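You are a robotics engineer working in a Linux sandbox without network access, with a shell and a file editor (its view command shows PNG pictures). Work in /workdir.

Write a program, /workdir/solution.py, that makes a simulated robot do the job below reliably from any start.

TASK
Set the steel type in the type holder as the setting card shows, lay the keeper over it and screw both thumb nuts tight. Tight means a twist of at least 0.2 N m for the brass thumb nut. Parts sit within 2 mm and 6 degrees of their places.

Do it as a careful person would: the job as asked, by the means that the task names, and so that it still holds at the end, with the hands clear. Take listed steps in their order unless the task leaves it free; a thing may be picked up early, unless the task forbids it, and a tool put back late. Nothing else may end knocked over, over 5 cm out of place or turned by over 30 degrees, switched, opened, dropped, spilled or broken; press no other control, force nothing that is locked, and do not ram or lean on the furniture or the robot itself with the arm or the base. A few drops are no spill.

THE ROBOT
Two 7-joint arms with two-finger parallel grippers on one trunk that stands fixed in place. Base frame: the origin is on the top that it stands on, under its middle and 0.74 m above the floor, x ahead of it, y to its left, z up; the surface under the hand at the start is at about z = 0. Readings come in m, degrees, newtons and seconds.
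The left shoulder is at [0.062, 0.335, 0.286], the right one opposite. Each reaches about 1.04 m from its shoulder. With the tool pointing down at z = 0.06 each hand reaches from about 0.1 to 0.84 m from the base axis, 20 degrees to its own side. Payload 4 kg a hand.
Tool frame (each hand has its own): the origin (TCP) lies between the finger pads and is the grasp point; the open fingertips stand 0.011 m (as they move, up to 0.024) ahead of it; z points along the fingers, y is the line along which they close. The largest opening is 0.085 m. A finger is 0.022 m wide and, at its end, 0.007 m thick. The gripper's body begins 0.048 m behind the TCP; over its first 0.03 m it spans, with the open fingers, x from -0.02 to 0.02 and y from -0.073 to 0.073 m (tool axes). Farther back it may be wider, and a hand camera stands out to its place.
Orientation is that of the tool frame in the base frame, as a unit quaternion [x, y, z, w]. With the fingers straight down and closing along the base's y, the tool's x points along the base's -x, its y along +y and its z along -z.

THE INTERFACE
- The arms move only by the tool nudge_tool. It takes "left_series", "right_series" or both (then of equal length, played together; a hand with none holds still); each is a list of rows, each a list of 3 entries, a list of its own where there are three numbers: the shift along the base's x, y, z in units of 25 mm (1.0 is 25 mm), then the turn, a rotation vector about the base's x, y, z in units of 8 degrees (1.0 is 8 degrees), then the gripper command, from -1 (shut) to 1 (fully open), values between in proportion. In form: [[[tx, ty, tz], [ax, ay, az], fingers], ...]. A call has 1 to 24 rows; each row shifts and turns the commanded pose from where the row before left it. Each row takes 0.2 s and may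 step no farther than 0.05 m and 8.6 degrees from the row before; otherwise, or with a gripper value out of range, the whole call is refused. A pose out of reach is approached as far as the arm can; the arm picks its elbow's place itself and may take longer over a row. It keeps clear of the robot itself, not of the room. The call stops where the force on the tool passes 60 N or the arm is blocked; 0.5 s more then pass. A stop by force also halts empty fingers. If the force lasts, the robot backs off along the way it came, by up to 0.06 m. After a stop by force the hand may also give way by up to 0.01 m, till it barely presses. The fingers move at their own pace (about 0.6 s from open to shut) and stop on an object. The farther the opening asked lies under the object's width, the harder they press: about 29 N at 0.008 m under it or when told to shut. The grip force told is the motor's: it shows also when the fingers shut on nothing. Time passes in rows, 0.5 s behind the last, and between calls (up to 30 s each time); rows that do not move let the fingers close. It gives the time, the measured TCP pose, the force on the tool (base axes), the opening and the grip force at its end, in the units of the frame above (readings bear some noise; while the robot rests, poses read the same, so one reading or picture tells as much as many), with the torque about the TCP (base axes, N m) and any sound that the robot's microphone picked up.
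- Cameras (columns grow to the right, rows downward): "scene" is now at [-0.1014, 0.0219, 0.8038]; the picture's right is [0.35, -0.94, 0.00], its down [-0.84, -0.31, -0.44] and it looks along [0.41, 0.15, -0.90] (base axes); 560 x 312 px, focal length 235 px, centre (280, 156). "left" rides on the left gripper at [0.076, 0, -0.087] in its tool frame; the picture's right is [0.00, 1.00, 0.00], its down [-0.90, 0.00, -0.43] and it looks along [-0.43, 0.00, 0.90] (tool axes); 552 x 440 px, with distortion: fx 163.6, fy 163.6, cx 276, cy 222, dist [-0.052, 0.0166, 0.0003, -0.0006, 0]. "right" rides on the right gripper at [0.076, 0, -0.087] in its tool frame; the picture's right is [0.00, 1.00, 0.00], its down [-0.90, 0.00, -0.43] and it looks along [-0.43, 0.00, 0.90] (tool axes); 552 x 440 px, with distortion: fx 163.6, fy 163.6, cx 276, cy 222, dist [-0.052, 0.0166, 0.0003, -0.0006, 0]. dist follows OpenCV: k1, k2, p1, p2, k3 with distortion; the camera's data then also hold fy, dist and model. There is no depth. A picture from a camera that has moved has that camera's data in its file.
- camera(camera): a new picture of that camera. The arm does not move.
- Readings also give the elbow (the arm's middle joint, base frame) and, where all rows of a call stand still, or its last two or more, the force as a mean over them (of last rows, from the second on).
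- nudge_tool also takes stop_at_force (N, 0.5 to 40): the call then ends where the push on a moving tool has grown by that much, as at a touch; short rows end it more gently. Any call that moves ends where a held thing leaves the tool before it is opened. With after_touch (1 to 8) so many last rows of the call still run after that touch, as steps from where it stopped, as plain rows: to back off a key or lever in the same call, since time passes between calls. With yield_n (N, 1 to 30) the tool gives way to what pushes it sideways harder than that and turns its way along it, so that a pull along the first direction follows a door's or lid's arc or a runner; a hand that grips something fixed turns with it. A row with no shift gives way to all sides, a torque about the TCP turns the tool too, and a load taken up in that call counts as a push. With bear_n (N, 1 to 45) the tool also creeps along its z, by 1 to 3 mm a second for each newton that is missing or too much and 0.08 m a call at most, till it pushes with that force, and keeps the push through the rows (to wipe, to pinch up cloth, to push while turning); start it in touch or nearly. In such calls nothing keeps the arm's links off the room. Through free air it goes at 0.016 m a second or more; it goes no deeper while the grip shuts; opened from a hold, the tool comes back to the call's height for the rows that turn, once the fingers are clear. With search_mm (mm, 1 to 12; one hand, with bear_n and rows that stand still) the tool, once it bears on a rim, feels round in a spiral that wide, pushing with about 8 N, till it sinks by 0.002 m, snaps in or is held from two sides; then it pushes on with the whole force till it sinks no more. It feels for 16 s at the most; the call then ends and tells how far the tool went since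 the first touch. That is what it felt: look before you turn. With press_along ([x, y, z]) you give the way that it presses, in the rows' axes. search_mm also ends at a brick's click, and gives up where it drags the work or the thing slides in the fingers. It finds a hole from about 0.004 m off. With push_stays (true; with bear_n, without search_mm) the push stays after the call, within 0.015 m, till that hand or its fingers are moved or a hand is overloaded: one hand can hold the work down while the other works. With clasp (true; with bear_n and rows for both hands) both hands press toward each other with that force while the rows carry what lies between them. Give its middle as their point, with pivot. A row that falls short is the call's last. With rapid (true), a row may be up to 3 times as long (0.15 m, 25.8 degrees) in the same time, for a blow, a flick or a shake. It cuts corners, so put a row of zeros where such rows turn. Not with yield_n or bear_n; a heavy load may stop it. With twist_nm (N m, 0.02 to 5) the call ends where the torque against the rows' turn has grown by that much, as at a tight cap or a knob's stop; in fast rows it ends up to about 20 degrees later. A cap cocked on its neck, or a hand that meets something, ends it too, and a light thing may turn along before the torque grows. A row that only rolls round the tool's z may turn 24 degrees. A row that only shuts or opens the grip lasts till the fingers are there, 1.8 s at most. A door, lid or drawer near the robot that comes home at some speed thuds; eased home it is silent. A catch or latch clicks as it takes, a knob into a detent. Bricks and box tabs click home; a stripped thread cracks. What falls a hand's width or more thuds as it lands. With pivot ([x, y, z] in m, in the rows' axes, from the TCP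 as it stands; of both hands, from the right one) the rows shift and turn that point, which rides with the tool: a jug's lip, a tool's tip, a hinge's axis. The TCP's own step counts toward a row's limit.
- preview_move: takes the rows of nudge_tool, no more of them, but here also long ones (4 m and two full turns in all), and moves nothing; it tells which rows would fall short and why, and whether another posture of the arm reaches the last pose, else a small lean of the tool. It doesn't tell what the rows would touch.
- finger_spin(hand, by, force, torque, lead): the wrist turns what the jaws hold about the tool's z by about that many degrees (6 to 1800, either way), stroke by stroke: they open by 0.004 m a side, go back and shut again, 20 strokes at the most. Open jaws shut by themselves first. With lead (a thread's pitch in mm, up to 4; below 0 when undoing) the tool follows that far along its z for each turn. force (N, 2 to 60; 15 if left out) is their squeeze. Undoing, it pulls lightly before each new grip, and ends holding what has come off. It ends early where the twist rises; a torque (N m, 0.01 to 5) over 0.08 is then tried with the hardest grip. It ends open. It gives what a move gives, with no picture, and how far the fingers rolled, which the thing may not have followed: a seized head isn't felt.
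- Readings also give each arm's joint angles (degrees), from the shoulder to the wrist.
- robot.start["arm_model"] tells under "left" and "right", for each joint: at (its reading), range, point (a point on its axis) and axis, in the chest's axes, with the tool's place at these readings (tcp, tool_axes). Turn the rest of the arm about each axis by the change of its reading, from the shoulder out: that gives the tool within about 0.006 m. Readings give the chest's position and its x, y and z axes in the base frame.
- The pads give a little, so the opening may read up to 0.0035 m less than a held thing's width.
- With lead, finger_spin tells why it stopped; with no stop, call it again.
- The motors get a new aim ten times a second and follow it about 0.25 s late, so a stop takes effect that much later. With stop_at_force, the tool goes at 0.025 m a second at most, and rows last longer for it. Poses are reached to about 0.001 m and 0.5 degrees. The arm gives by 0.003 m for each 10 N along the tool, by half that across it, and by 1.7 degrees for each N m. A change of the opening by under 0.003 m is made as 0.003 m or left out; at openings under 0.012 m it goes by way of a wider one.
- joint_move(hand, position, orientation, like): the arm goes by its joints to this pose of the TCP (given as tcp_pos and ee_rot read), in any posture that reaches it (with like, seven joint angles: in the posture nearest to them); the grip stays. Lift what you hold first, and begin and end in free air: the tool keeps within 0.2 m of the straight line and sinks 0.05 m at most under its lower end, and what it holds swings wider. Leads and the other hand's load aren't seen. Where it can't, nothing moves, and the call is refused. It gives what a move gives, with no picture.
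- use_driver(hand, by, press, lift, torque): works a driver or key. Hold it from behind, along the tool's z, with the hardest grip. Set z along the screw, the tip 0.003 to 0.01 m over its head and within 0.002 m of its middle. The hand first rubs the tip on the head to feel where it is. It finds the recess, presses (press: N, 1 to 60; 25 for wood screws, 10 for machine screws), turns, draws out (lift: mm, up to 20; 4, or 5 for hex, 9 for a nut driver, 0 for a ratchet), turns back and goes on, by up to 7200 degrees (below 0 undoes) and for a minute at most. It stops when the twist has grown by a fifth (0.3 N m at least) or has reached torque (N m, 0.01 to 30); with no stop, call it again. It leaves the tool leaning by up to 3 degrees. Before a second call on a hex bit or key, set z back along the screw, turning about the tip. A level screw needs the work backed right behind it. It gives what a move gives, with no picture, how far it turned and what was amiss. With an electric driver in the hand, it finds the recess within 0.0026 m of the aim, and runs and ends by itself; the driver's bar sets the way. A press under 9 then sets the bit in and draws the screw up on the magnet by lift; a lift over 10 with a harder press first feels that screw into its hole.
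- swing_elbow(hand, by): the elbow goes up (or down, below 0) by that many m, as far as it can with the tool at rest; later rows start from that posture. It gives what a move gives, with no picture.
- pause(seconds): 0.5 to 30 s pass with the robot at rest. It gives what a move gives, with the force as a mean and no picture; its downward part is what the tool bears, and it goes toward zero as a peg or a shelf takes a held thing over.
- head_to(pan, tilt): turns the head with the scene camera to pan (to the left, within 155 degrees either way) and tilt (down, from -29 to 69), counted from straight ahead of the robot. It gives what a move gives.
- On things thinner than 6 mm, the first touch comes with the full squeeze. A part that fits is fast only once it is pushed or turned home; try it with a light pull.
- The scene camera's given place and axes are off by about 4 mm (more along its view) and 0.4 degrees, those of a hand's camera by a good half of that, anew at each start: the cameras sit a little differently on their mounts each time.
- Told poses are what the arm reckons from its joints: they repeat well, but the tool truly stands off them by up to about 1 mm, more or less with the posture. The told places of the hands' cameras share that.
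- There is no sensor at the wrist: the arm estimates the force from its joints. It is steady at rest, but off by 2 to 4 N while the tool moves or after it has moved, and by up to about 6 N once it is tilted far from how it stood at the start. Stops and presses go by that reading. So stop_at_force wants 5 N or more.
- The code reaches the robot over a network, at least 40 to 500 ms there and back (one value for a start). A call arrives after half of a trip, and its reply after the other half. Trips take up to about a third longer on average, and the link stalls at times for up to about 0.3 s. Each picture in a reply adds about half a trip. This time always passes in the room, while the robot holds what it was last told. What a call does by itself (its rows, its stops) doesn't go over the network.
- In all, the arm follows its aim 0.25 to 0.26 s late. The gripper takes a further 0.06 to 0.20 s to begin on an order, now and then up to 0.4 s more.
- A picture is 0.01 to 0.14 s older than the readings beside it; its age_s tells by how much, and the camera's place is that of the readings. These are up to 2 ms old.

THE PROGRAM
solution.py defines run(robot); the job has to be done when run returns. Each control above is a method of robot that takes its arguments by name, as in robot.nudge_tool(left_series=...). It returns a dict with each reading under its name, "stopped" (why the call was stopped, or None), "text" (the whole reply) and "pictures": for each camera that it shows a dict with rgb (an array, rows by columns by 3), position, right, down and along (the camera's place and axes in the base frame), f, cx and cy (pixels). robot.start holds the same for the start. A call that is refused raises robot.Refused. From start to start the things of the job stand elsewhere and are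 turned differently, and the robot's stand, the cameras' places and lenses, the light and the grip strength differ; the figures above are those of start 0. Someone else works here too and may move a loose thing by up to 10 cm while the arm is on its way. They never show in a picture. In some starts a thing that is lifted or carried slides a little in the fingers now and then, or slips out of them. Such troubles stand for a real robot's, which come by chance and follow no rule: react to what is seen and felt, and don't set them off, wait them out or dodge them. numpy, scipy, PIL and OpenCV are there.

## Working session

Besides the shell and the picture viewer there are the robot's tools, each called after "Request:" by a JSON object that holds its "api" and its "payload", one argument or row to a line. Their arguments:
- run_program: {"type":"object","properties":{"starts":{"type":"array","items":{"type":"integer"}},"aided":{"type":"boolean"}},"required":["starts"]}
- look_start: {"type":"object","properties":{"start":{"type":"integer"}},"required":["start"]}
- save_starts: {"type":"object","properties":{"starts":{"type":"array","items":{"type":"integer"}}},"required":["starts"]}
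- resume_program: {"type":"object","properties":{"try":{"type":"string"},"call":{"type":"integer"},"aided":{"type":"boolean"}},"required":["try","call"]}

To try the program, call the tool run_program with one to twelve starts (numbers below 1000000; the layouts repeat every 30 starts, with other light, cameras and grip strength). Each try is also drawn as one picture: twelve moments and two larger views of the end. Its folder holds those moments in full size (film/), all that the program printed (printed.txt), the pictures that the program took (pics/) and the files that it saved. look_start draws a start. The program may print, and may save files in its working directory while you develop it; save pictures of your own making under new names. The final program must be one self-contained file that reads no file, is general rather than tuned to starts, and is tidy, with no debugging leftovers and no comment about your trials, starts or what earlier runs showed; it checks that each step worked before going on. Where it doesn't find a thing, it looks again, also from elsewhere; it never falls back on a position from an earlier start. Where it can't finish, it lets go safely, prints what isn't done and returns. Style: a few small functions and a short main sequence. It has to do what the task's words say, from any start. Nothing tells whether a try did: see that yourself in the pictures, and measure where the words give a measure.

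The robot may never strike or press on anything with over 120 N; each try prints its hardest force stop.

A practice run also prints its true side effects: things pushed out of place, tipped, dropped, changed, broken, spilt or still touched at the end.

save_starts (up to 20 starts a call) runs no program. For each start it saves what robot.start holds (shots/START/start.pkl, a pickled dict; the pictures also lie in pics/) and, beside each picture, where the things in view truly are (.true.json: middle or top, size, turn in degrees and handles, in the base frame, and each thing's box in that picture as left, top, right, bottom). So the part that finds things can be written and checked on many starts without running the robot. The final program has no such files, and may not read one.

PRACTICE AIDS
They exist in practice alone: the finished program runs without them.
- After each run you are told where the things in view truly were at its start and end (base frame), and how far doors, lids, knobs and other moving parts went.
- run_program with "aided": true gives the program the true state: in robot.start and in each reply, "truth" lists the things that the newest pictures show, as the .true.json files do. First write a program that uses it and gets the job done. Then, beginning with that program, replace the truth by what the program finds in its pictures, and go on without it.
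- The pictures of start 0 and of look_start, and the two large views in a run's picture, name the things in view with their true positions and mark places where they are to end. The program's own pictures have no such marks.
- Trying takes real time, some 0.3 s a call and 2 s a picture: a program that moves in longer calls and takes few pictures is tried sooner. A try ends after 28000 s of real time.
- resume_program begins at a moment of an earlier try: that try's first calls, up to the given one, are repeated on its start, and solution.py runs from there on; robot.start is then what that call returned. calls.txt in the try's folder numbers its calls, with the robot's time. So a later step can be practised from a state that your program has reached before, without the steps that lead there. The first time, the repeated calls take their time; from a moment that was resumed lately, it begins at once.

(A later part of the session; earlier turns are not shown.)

View /workdir/tmp/a.png

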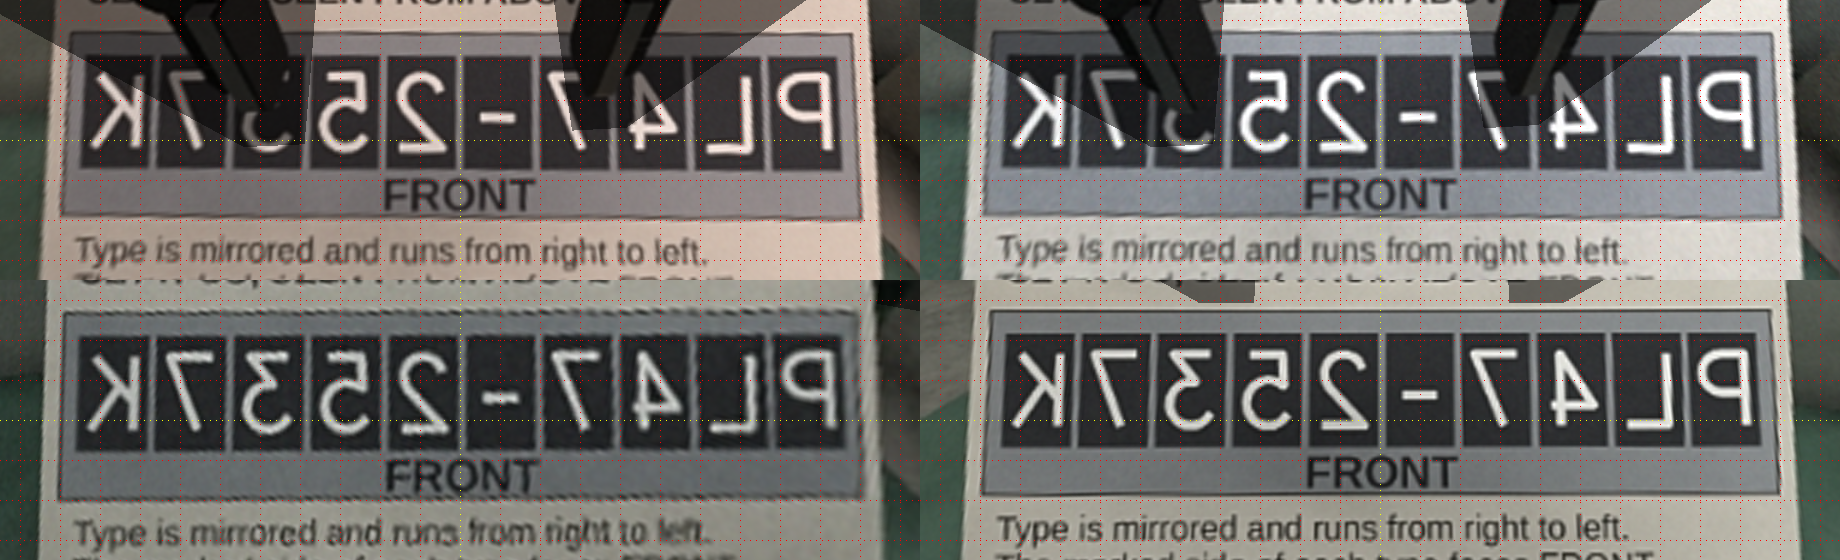

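View /workdir/tmp/b.png

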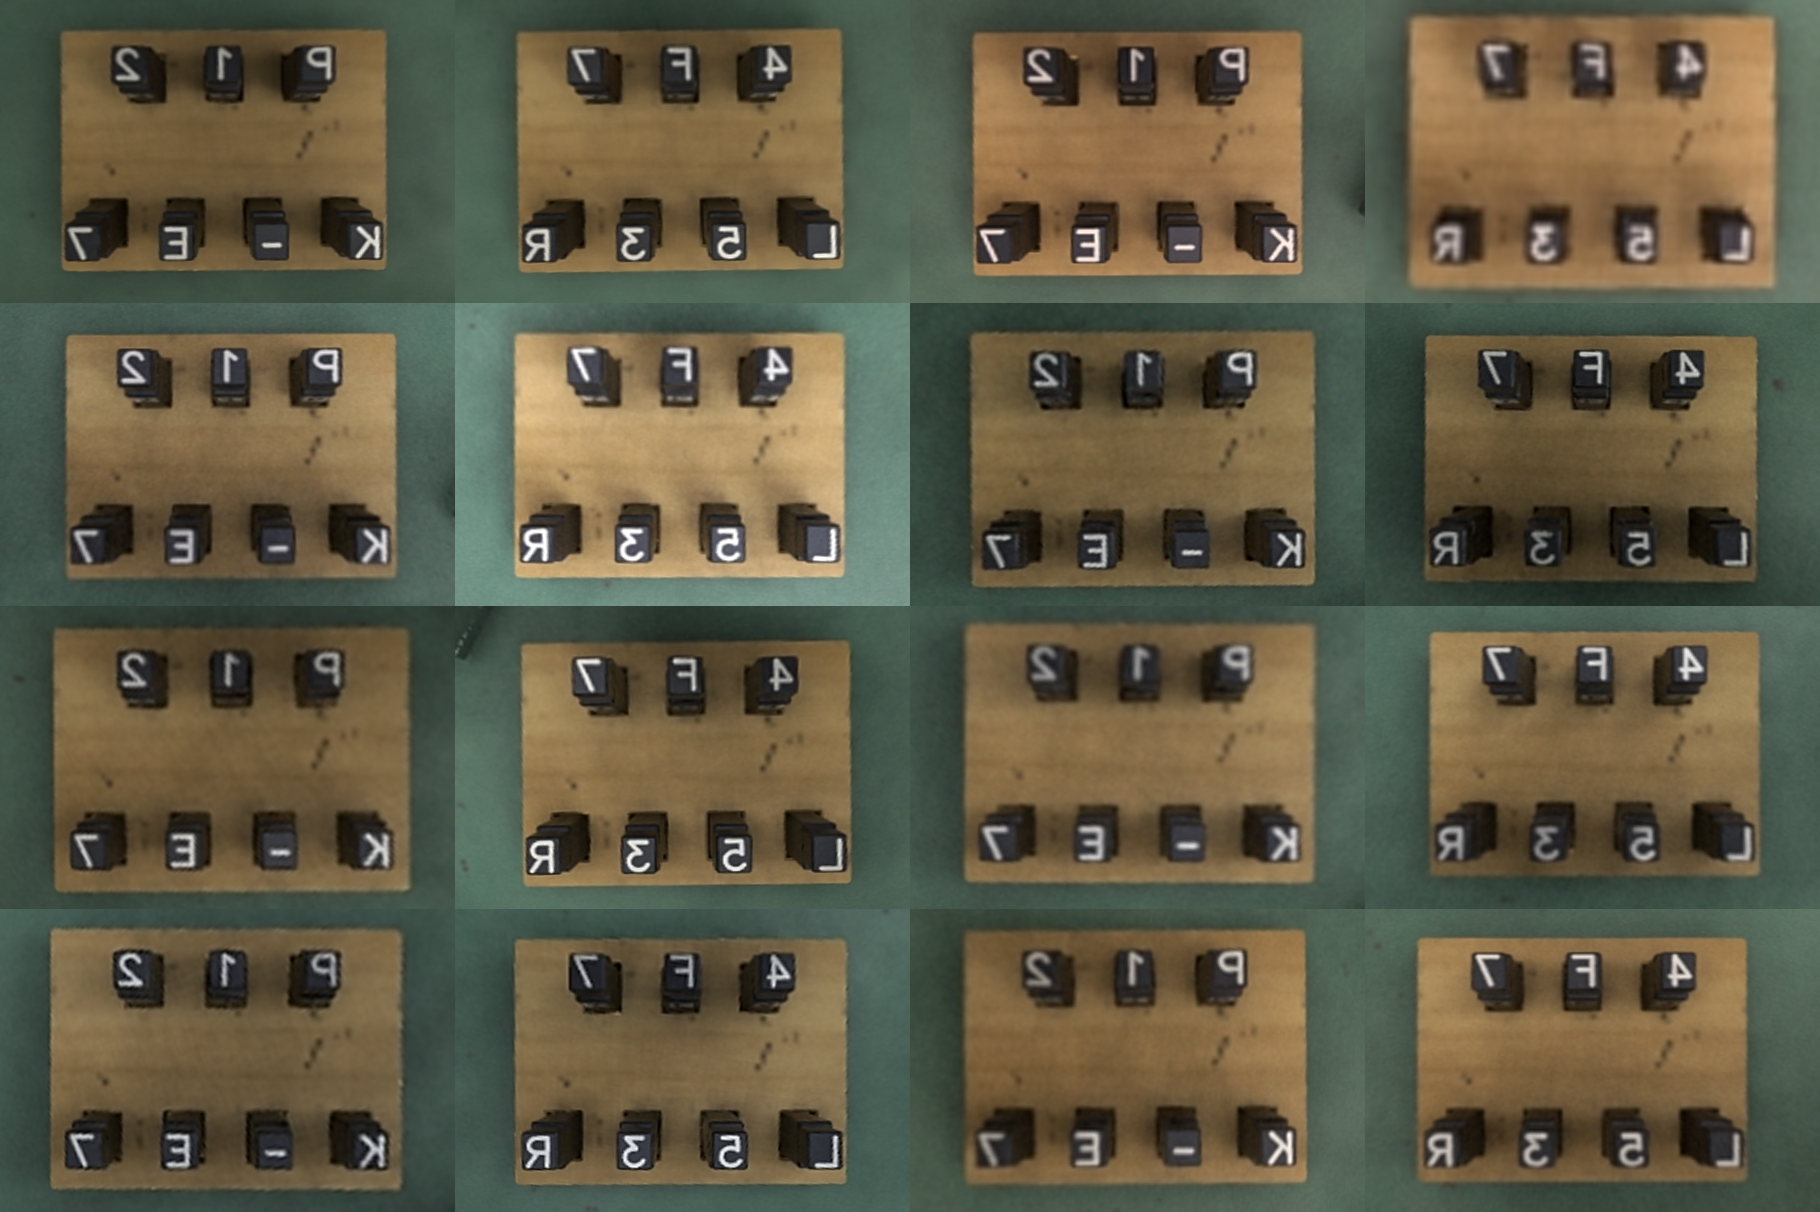

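View /workdir/tmp/c.png

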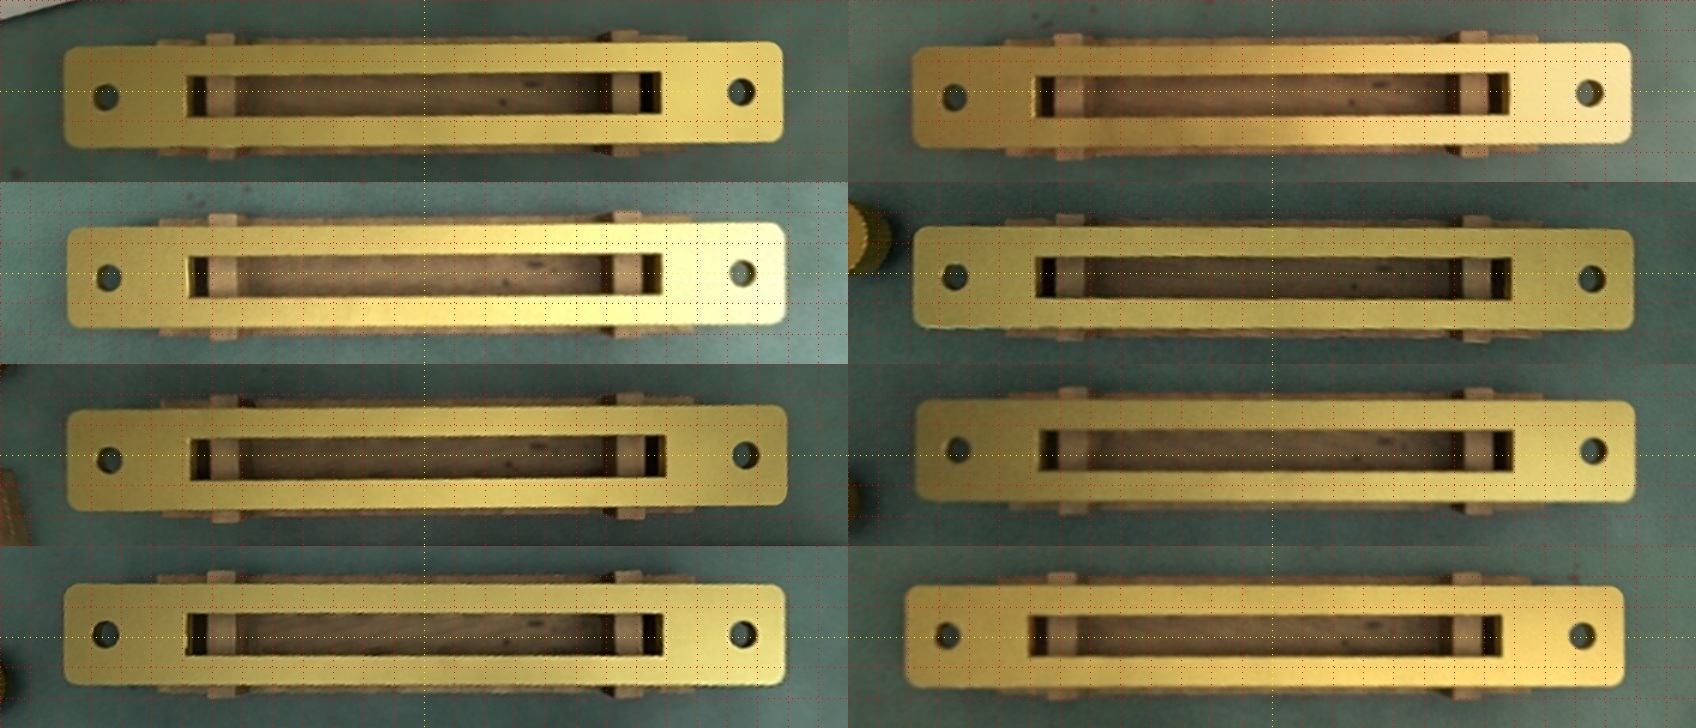

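```bash
cd /workdir; ls -la . src tmp | head -100; cat src/motion.py
```

```text
.:
total 96
drwxr-xr-x  8 agent agent 4096 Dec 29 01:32 .
drwxr-xr-x 22 root  root  4096 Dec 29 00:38 ..
-rwxr-xr-x  1 agent agent  499 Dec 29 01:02 build_truth.sh
-rw-r--r--  1 agent agent  305 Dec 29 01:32 dev.py
-rw-r--r--  1 agent agent  963 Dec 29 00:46 kin.py
-rw-r--r--  1 agent agent 9081 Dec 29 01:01 layouts.pkl
-rw-r--r--  1 agent agent 1609 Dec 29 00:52 lib0.py
drwxr-xr-x  2 agent agent 4096 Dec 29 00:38 pics
-rwxr-xr-x  1 agent agent  116 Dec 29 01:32 py
drwxr-xr-x 29 agent agent 4096 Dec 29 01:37 runs
drwxr-xr-x 32 agent agent 4096 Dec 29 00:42 shots
-rw-r--r--  1 agent agent  918 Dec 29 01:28 shots.py
-rw-r--r--  1 agent agent  127 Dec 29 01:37 solution.py
drwxr-xr-x  2 agent agent 4096 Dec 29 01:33 src
drwxr-xr-x  3 agent agent 4096 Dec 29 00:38 start0
-rw-r--r--  1 agent agent  698 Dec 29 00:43 t1.py
-rw-r--r--  1 agent agent 1677 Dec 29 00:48 t2.py
-rw-r--r--  1 agent agent 2037 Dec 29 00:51 t3.py
-rw-r--r--  1 agent agent  697 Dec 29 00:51 t4.py
-rw-r--r--  1 agent agent 1941 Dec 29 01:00 t5.py
drwxr-xr-x  2 agent agent 4096 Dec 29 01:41 tmp
-rw-r--r--  1 agent agent 1953 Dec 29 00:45 tools.py

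src:
total 64
drwxr-xr-x 2 agent agent  4096 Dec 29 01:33 .
drwxr-xr-x 8 agent agent  4096 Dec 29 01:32 ..
-rw-r--r-- 1 agent agent  8233 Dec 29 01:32 camera.py
-rw-r--r-- 1 agent agent  3520 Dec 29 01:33 collect.py
-rw-r--r-- 1 agent agent   448 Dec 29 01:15 look1.py
-rw-r--r-- 1 agent agent 11002 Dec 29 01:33 motion.py
-rw-r--r-- 1 agent agent  6449 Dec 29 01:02 truth1.py
-rw-r--r-- 1 agent agent 12396 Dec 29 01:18 truth2.py

tmp:
total 27908
drwxr-xr-x 2 agent agent    4096 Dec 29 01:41 .
drwxr-xr-x 8 agent agent    4096 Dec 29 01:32 ..
-rw-r--r-- 1 agent agent 2013073 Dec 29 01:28 12.png
-rw-r--r-- 1 agent agent 2872706 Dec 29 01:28 13.png
-rw-r--r-- 1 agent agent 1460411 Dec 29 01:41 a.png
-rw-r--r-- 1 agent agent 2411147 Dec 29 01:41 b.png
-rw-r--r-- 1 agent agent 1282990 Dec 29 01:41 c.png
-rw-r--r-- 1 agent agent   11753 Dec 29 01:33 c.py
-rw-r--r-- 1 agent agent    2830 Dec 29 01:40 cal.pkl
-rw-r--r-- 1 agent agent 3703105 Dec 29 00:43 m0.png
-rw-r--r-- 1 agent agent 3660958 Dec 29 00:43 m1.png
-rw-r--r-- 1 agent agent 3699793 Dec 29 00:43 m2.png
-rw-r--r-- 1 agent agent 3878046 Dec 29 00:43 m3.png
-rw-r--r-- 1 agent agent 3529901 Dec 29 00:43 m4.png
-rw-r--r-- 1 agent agent    1254 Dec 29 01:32 t10.py
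-rw-r--r-- 1 agent agent    1667 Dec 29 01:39 t11.py
-rw-r--r-- 1 agent agent    1497 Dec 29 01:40 t12.py
-rw-r--r-- 1 agent agent    1546 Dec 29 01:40 t13.py
-rw-r--r-- 1 agent agent    1353 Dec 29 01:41 t14.py
import cv2
import numpy as np
from scipy.ndimage import gaussian_filter1d
from scipy.optimize import least_squares, linear_sum_assignment
from scipy.spatial import cKDTree
from scipy.spatial.transform import Rotation


class Trouble(Exception):
    """A step did not work."""


# ---------------------------------------------------------------- arms
# A hand pose is (x, y, z, yaw, lean): metres and degrees. A positive lean
# tips the fingers toward the side on which the hand camera rides.

UP = np.array([0.0, 0.0, 1.0])
WRIST = 0.3095                    # from the TCP back to the wrist joint
UPPER_ARM, FOREARM = 0.4208, 0.3143
REACH = (0.250, 0.722)            # usable distances from shoulder to wrist
FULL_OPENING = 0.085
COLUMNS = np.array([[0.06, 0.33, 0.054], [0.06, -0.33, 0.054], [-0.015, 0.0, 0.042]])
HAND_BALLS = np.array(            # x, y, z and radius in the tool frame
    [[0, 0, 0, .022], [0, .038, -.05, .024], [0, -.038, -.05, .024], [.072, 0, -.1, .03]]
    + [[0, 0, -back, .045] for back in (.1, .15, .2, .25, .31)])
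CAMERA_PLACE = np.array([0.076, 0.0, -0.087])
CAMERA_AXES = np.array([[0, -0.9, -0.43], [1, 0, 0], [0, -0.43, 0.9]])
CLUTTER_TOP = 0.056               # nothing on the bench but the boards is higher


def wrap(angle):
    return (angle + 180.0) % 360.0 - 180.0


def unit(v):
    return v / np.linalg.norm(v, axis=-1, keepdims=True)


def spin(yaw):
    return Rotation.from_euler("z", yaw, degrees=True).as_matrix()


def tool_axes(pose):
    angles = np.asarray(pose, float)[..., 3:5] + [0.0, 180.0]
    return Rotation.from_euler("ZY", angles, degrees=True).as_matrix()


def raised(pose, by):
    return np.asarray(pose, float) + [0, 0, by, 0, 0]


def tip_ahead(opening):
    """How far the fingertips stand ahead of the TCP."""
    return 0.024 - 0.013 * ((opening + 0.012) / 0.097) ** 2


class Arm:
    def __init__(self, robot, side):
        self.robot, self.side = robot, side
        self.sign = 1 if side == "left" else -1
        self.shoulder = np.array([0.06, 0.33 * self.sign, 0.2857])
        self.reply = robot.start
        self.opening = FULL_OPENING
        self.boards = None
        self.lens = Lens()
        self.resync()

    def read(self, name):
        return np.array(self.reply[f"{self.side}_{name}"], float)

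    def resync(self):
        """Take the measured pose as the commanded one."""
        self.aim = self.read("tcp_pos"), Rotation.from_quat(self.read("ee_rot")).as_matrix()

    @property
    def pose(self):
        place, axes = self.aim
        yaw = np.arctan2(-axes[0, 1], axes[1, 1])
        return np.r_[place, np.degrees([yaw, np.arctan2(axes[2, 0], -axes[2, 2])])]

    # -- reach

    def to_polar(self, pose):
        """Bearing and distance of the wrist, height, the camera's turn from outward, lean."""
        out = pose[:2] - WRIST * tool_axes(pose)[:2, 2] - self.shoulder[:2]
        bearing = np.degrees(np.arctan2(out[1], out[0]))
        return np.array([bearing, np.hypot(*out), pose[2], wrap(pose[3] + 180 - bearing), pose[4]])

    def from_polar(self, polar):
        bearing, radius, z, turn, lean = np.moveaxis(np.asarray(polar, float), -1, 0)
        pose = np.stack([radius * np.cos(np.radians(bearing)), radius * np.sin(np.radians(bearing)),
                         z, turn + bearing - 180, lean], -1)
        pose[..., :2] += self.shoulder[:2] + WRIST * tool_axes(pose)[..., :2, 2]
        return pose

    def wrist_joints(self, poses):
        """Bend and roll of the wrist in degrees, with the elbow straight up."""
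        axes = tool_axes(poses)
        span = poses[:, :3] - WRIST * axes[:, :, 2] - self.shoulder
        length = np.linalg.norm(span, axis=1, keepdims=True)
        along = (UPPER_ARM ** 2 - FOREARM ** 2 + length ** 2) / (2 * length)
        rise = unit(UP - unit(span) * unit(span)[:, 2:])
        elbow = unit(span) * along + rise * np.sqrt(np.maximum(UPPER_ARM ** 2 - along ** 2, 0))
        fore = np.einsum("ni,nij->nj", unit(span - elbow), axes)
        return np.degrees([np.arccos(np.clip(fore[:, 2], -1, 1)), np.arctan2(fore[:, 1], fore[:, 0])])

    def margin(self, poses):
        """The least room, in metres, to the arm's limits and to obstacles over these poses."""
        poses = np.atleast_2d(poses)
        balls = poses[:, None, :3] + np.einsum("nij,bj->nbi", tool_axes(poses), HAND_BALLS[:, :3])
        radius = HAND_BALLS[:, 3]
        span = balls[:, -1] - self.shoulder
        length = np.linalg.norm(span, axis=1)
        bend, roll = self.wrist_joints(poses)
        forearm = self.shoulder[:2] + np.linspace(0.3, 1, 8)[:, None, None] * span[:, :2]
        room = [length - REACH[0], REACH[1] - length, (bend - 6) / 1000, (112 - bend) / 1000,
                (158 - abs(roll)) / 1000, balls[:, 1:, 2] - radius[1:] - CLUTTER_TOP + 0.015,
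                np.linalg.norm(balls[:, :, None, :2] - COLUMNS[:, :2], axis=-1)
                - COLUMNS[:, 2] - radius[:, None],
                np.linalg.norm(forearm - COLUMNS[2, :2], axis=-1) - 0.085]
        if self.boards is not None:
            room.append(self.boards.query(balls, distance_upper_bound=0.15)[0] - radius - 0.012)
        return min(np.min(r) for r in room)

    def route(self, start, goal):
        """Poses from start to goal that swing round the shoulder and keep clear, or None."""
        a, b = self.to_polar(start), self.to_polar(goal)
        if abs(a[3]) > 120 and np.array_equal(start, self.pose):
            roll = self.read("joint angles")[6] * -self.sign
            a[3] += 360 * np.round((roll - a[3]) / 360)
        floor = min(0.0, self.margin(start) - 0.002)
        chance = np.random.default_rng(0)
        for attempt in range(150):
            stops = [a, b]
            if attempt:
                size = min(1.0, attempt / 40)
                shift = chance.normal(size=5) * [12, 0.05, 0.08, 25, 8] * size
                shift[2] = abs(shift[2])
                stops[1:1] = [a + (b - a) * part + shift for part in np.sort(chance.random(2))]
            polar = np.vstack([np.linspace(p, q, 2 + int(np.max(abs(q - p) / [4, .03, .03, 7, 5])))[1:]
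                               for p, q in zip(stops, stops[1:])])
            poses = self.from_polar(polar)
            if self.margin(poses) >= floor:
                return poses
        return None

    # -- moves

    def rows(self, poses, step, turn=8.0):
        rows, (place, axes) = [], self.aim
        grip = float(np.clip(2 * self.opening / FULL_OPENING - 1, -1, 1))
        for pose in np.atleast_2d(poses):
            shift = pose[:3] - place
            twist = Rotation.from_matrix(tool_axes(pose) @ axes.T).as_rotvec(degrees=True)
            n = 1 + int(max(np.linalg.norm(shift) / step, np.linalg.norm(twist) / turn) - 1e-6)
            rows += [[(shift / n / 0.025).tolist(), (twist / n / 8).tolist(), grip]] * n
            place, axes = pose[:3], tool_axes(pose)
        return rows

    def in_reach(self, poses):
        """Ask the robot whether it can follow these poses from where it is."""
        poses = np.atleast_2d(poses)
        poses = poses[np.unique(np.linspace(0, len(poses) - 1, 24).round().astype(int))]
        try:
            reply = self.robot.preview_move(**{f"{self.side}_series": self.rows(poses, 10.0, 360.0)})
        except self.robot.Refused:
            return True
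        return "fall short" not in reply["text"]

    def play(self, rows, **options):
        """Run rows; returns False if the robot stopped early."""
        for first in range(0, len(rows), 24):
            batch = rows[first:first + 24]
            self.reply = self.robot.nudge_tool(**{f"{self.side}_series": batch}, **options)
            place, axes = self.aim
            track = [place]
            for shift, twist, _ in batch:
                track.append(track[-1] + np.multiply(shift, 0.025))
                axes = Rotation.from_rotvec(np.multiply(twist, 8), degrees=True).as_matrix() @ axes
            self.aim = track[-1], axes
            miss = self.read("tcp_pos") - track[-1]
            if self.reply["stopped"] or np.linalg.norm(miss) > 0.006:
                way = track[-1] - track[0]
                straight = all(row == batch[0] for row in batch) and way.any() and not any(
                    abs(t) > 0.01 for t in batch[0][1])
                if straight and "stop_at_force" in options:
                    self.aim = track[-1] + unit(way) * (miss @ unit(way)), axes
                else:
                    self.resync()
                return False
        return True

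    def go(self, poses, step=0.045):
        if not self.play(self.rows(poses, step)):
            raise Trouble(f"the {self.side} arm was stopped: {self.reply['stopped']}")

    def feel(self, pose, step=0.002, force=6.0):
        """Move gently; returns False if something was touched on the way."""
        return self.play(self.rows(pose, step), stop_at_force=force)

    def set_opening(self, opening):
        self.opening = opening
        self.play(self.rows(self.pose, 1.0))
        return float(self.read("width"))

    def rise_to(self, z, step=0.02):
        if self.pose[2] < z - 0.001:
            self.go(raised(self.pose, z - self.pose[2]), step)

    def travel(self, goal):
        way = self.route(self.pose, goal)
        if way is None:
            raise Trouble(f"no clear way for the {self.side} hand")
        self.go(way)

    def elbow_up(self):
        if abs(self.read("joint angles")[2]) > 25:
            self.reply = self.robot.swing_elbow(hand=self.side, by=0.3)

    def park_pose(self):
        return self.from_polar([100.0 * self.sign, 0.32, 0.33, 0.0, 0.0])

    def ready_pose(self):
        return self.from_polar([-50.0 * self.sign, 0.33, 0.22, 0.0, 0.0])

    def look(self):
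        self.reply = self.robot.pause(seconds=0.5)
        picture = self.robot.camera(camera=self.side)["pictures"][self.side]
        return View(picture, self.lens, float(self.read("width")))

    def viewpoints(self, points, toward=UP, nearest=0.15):
        """Poses that show all these points from a direction, the handiest first."""
        yaw, lean, distance = np.meshgrid(np.arange(-180, 180, 15), np.arange(-30, 46, 15),
                                          nearest + np.arange(0, 0.2, 0.025))
        poses = np.c_[np.zeros((yaw.size, 3)), yaw.ravel(), lean.ravel()]
        axes = tool_axes(poses)
        eyes = np.mean(points, axis=0) + distance.reshape(-1, 1) * toward
        poses[:, :3] = eyes - axes @ CAMERA_PLACE
        seen = np.moveaxis((points - eyes[:, None]) @ axes @ CAMERA_AXES, -1, 0)
        camera = self.robot.start["pictures"][self.side]
        pixels = to_pixels(camera, *seen)
        shown = in_picture(camera, pixels, 0.0).all(1) & (abs(pixels[..., 0] - camera["cx"]) < 200).all(1)
        cost = 600 * distance.ravel() + 0.4 * abs(lean.ravel()) + 0.15 * abs(self.wrist_joints(poses)[1])
        for i in np.argsort(cost):
            if shown[i] and self.margin(poses[i]) > 0.008:
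                yield poses[i]
```

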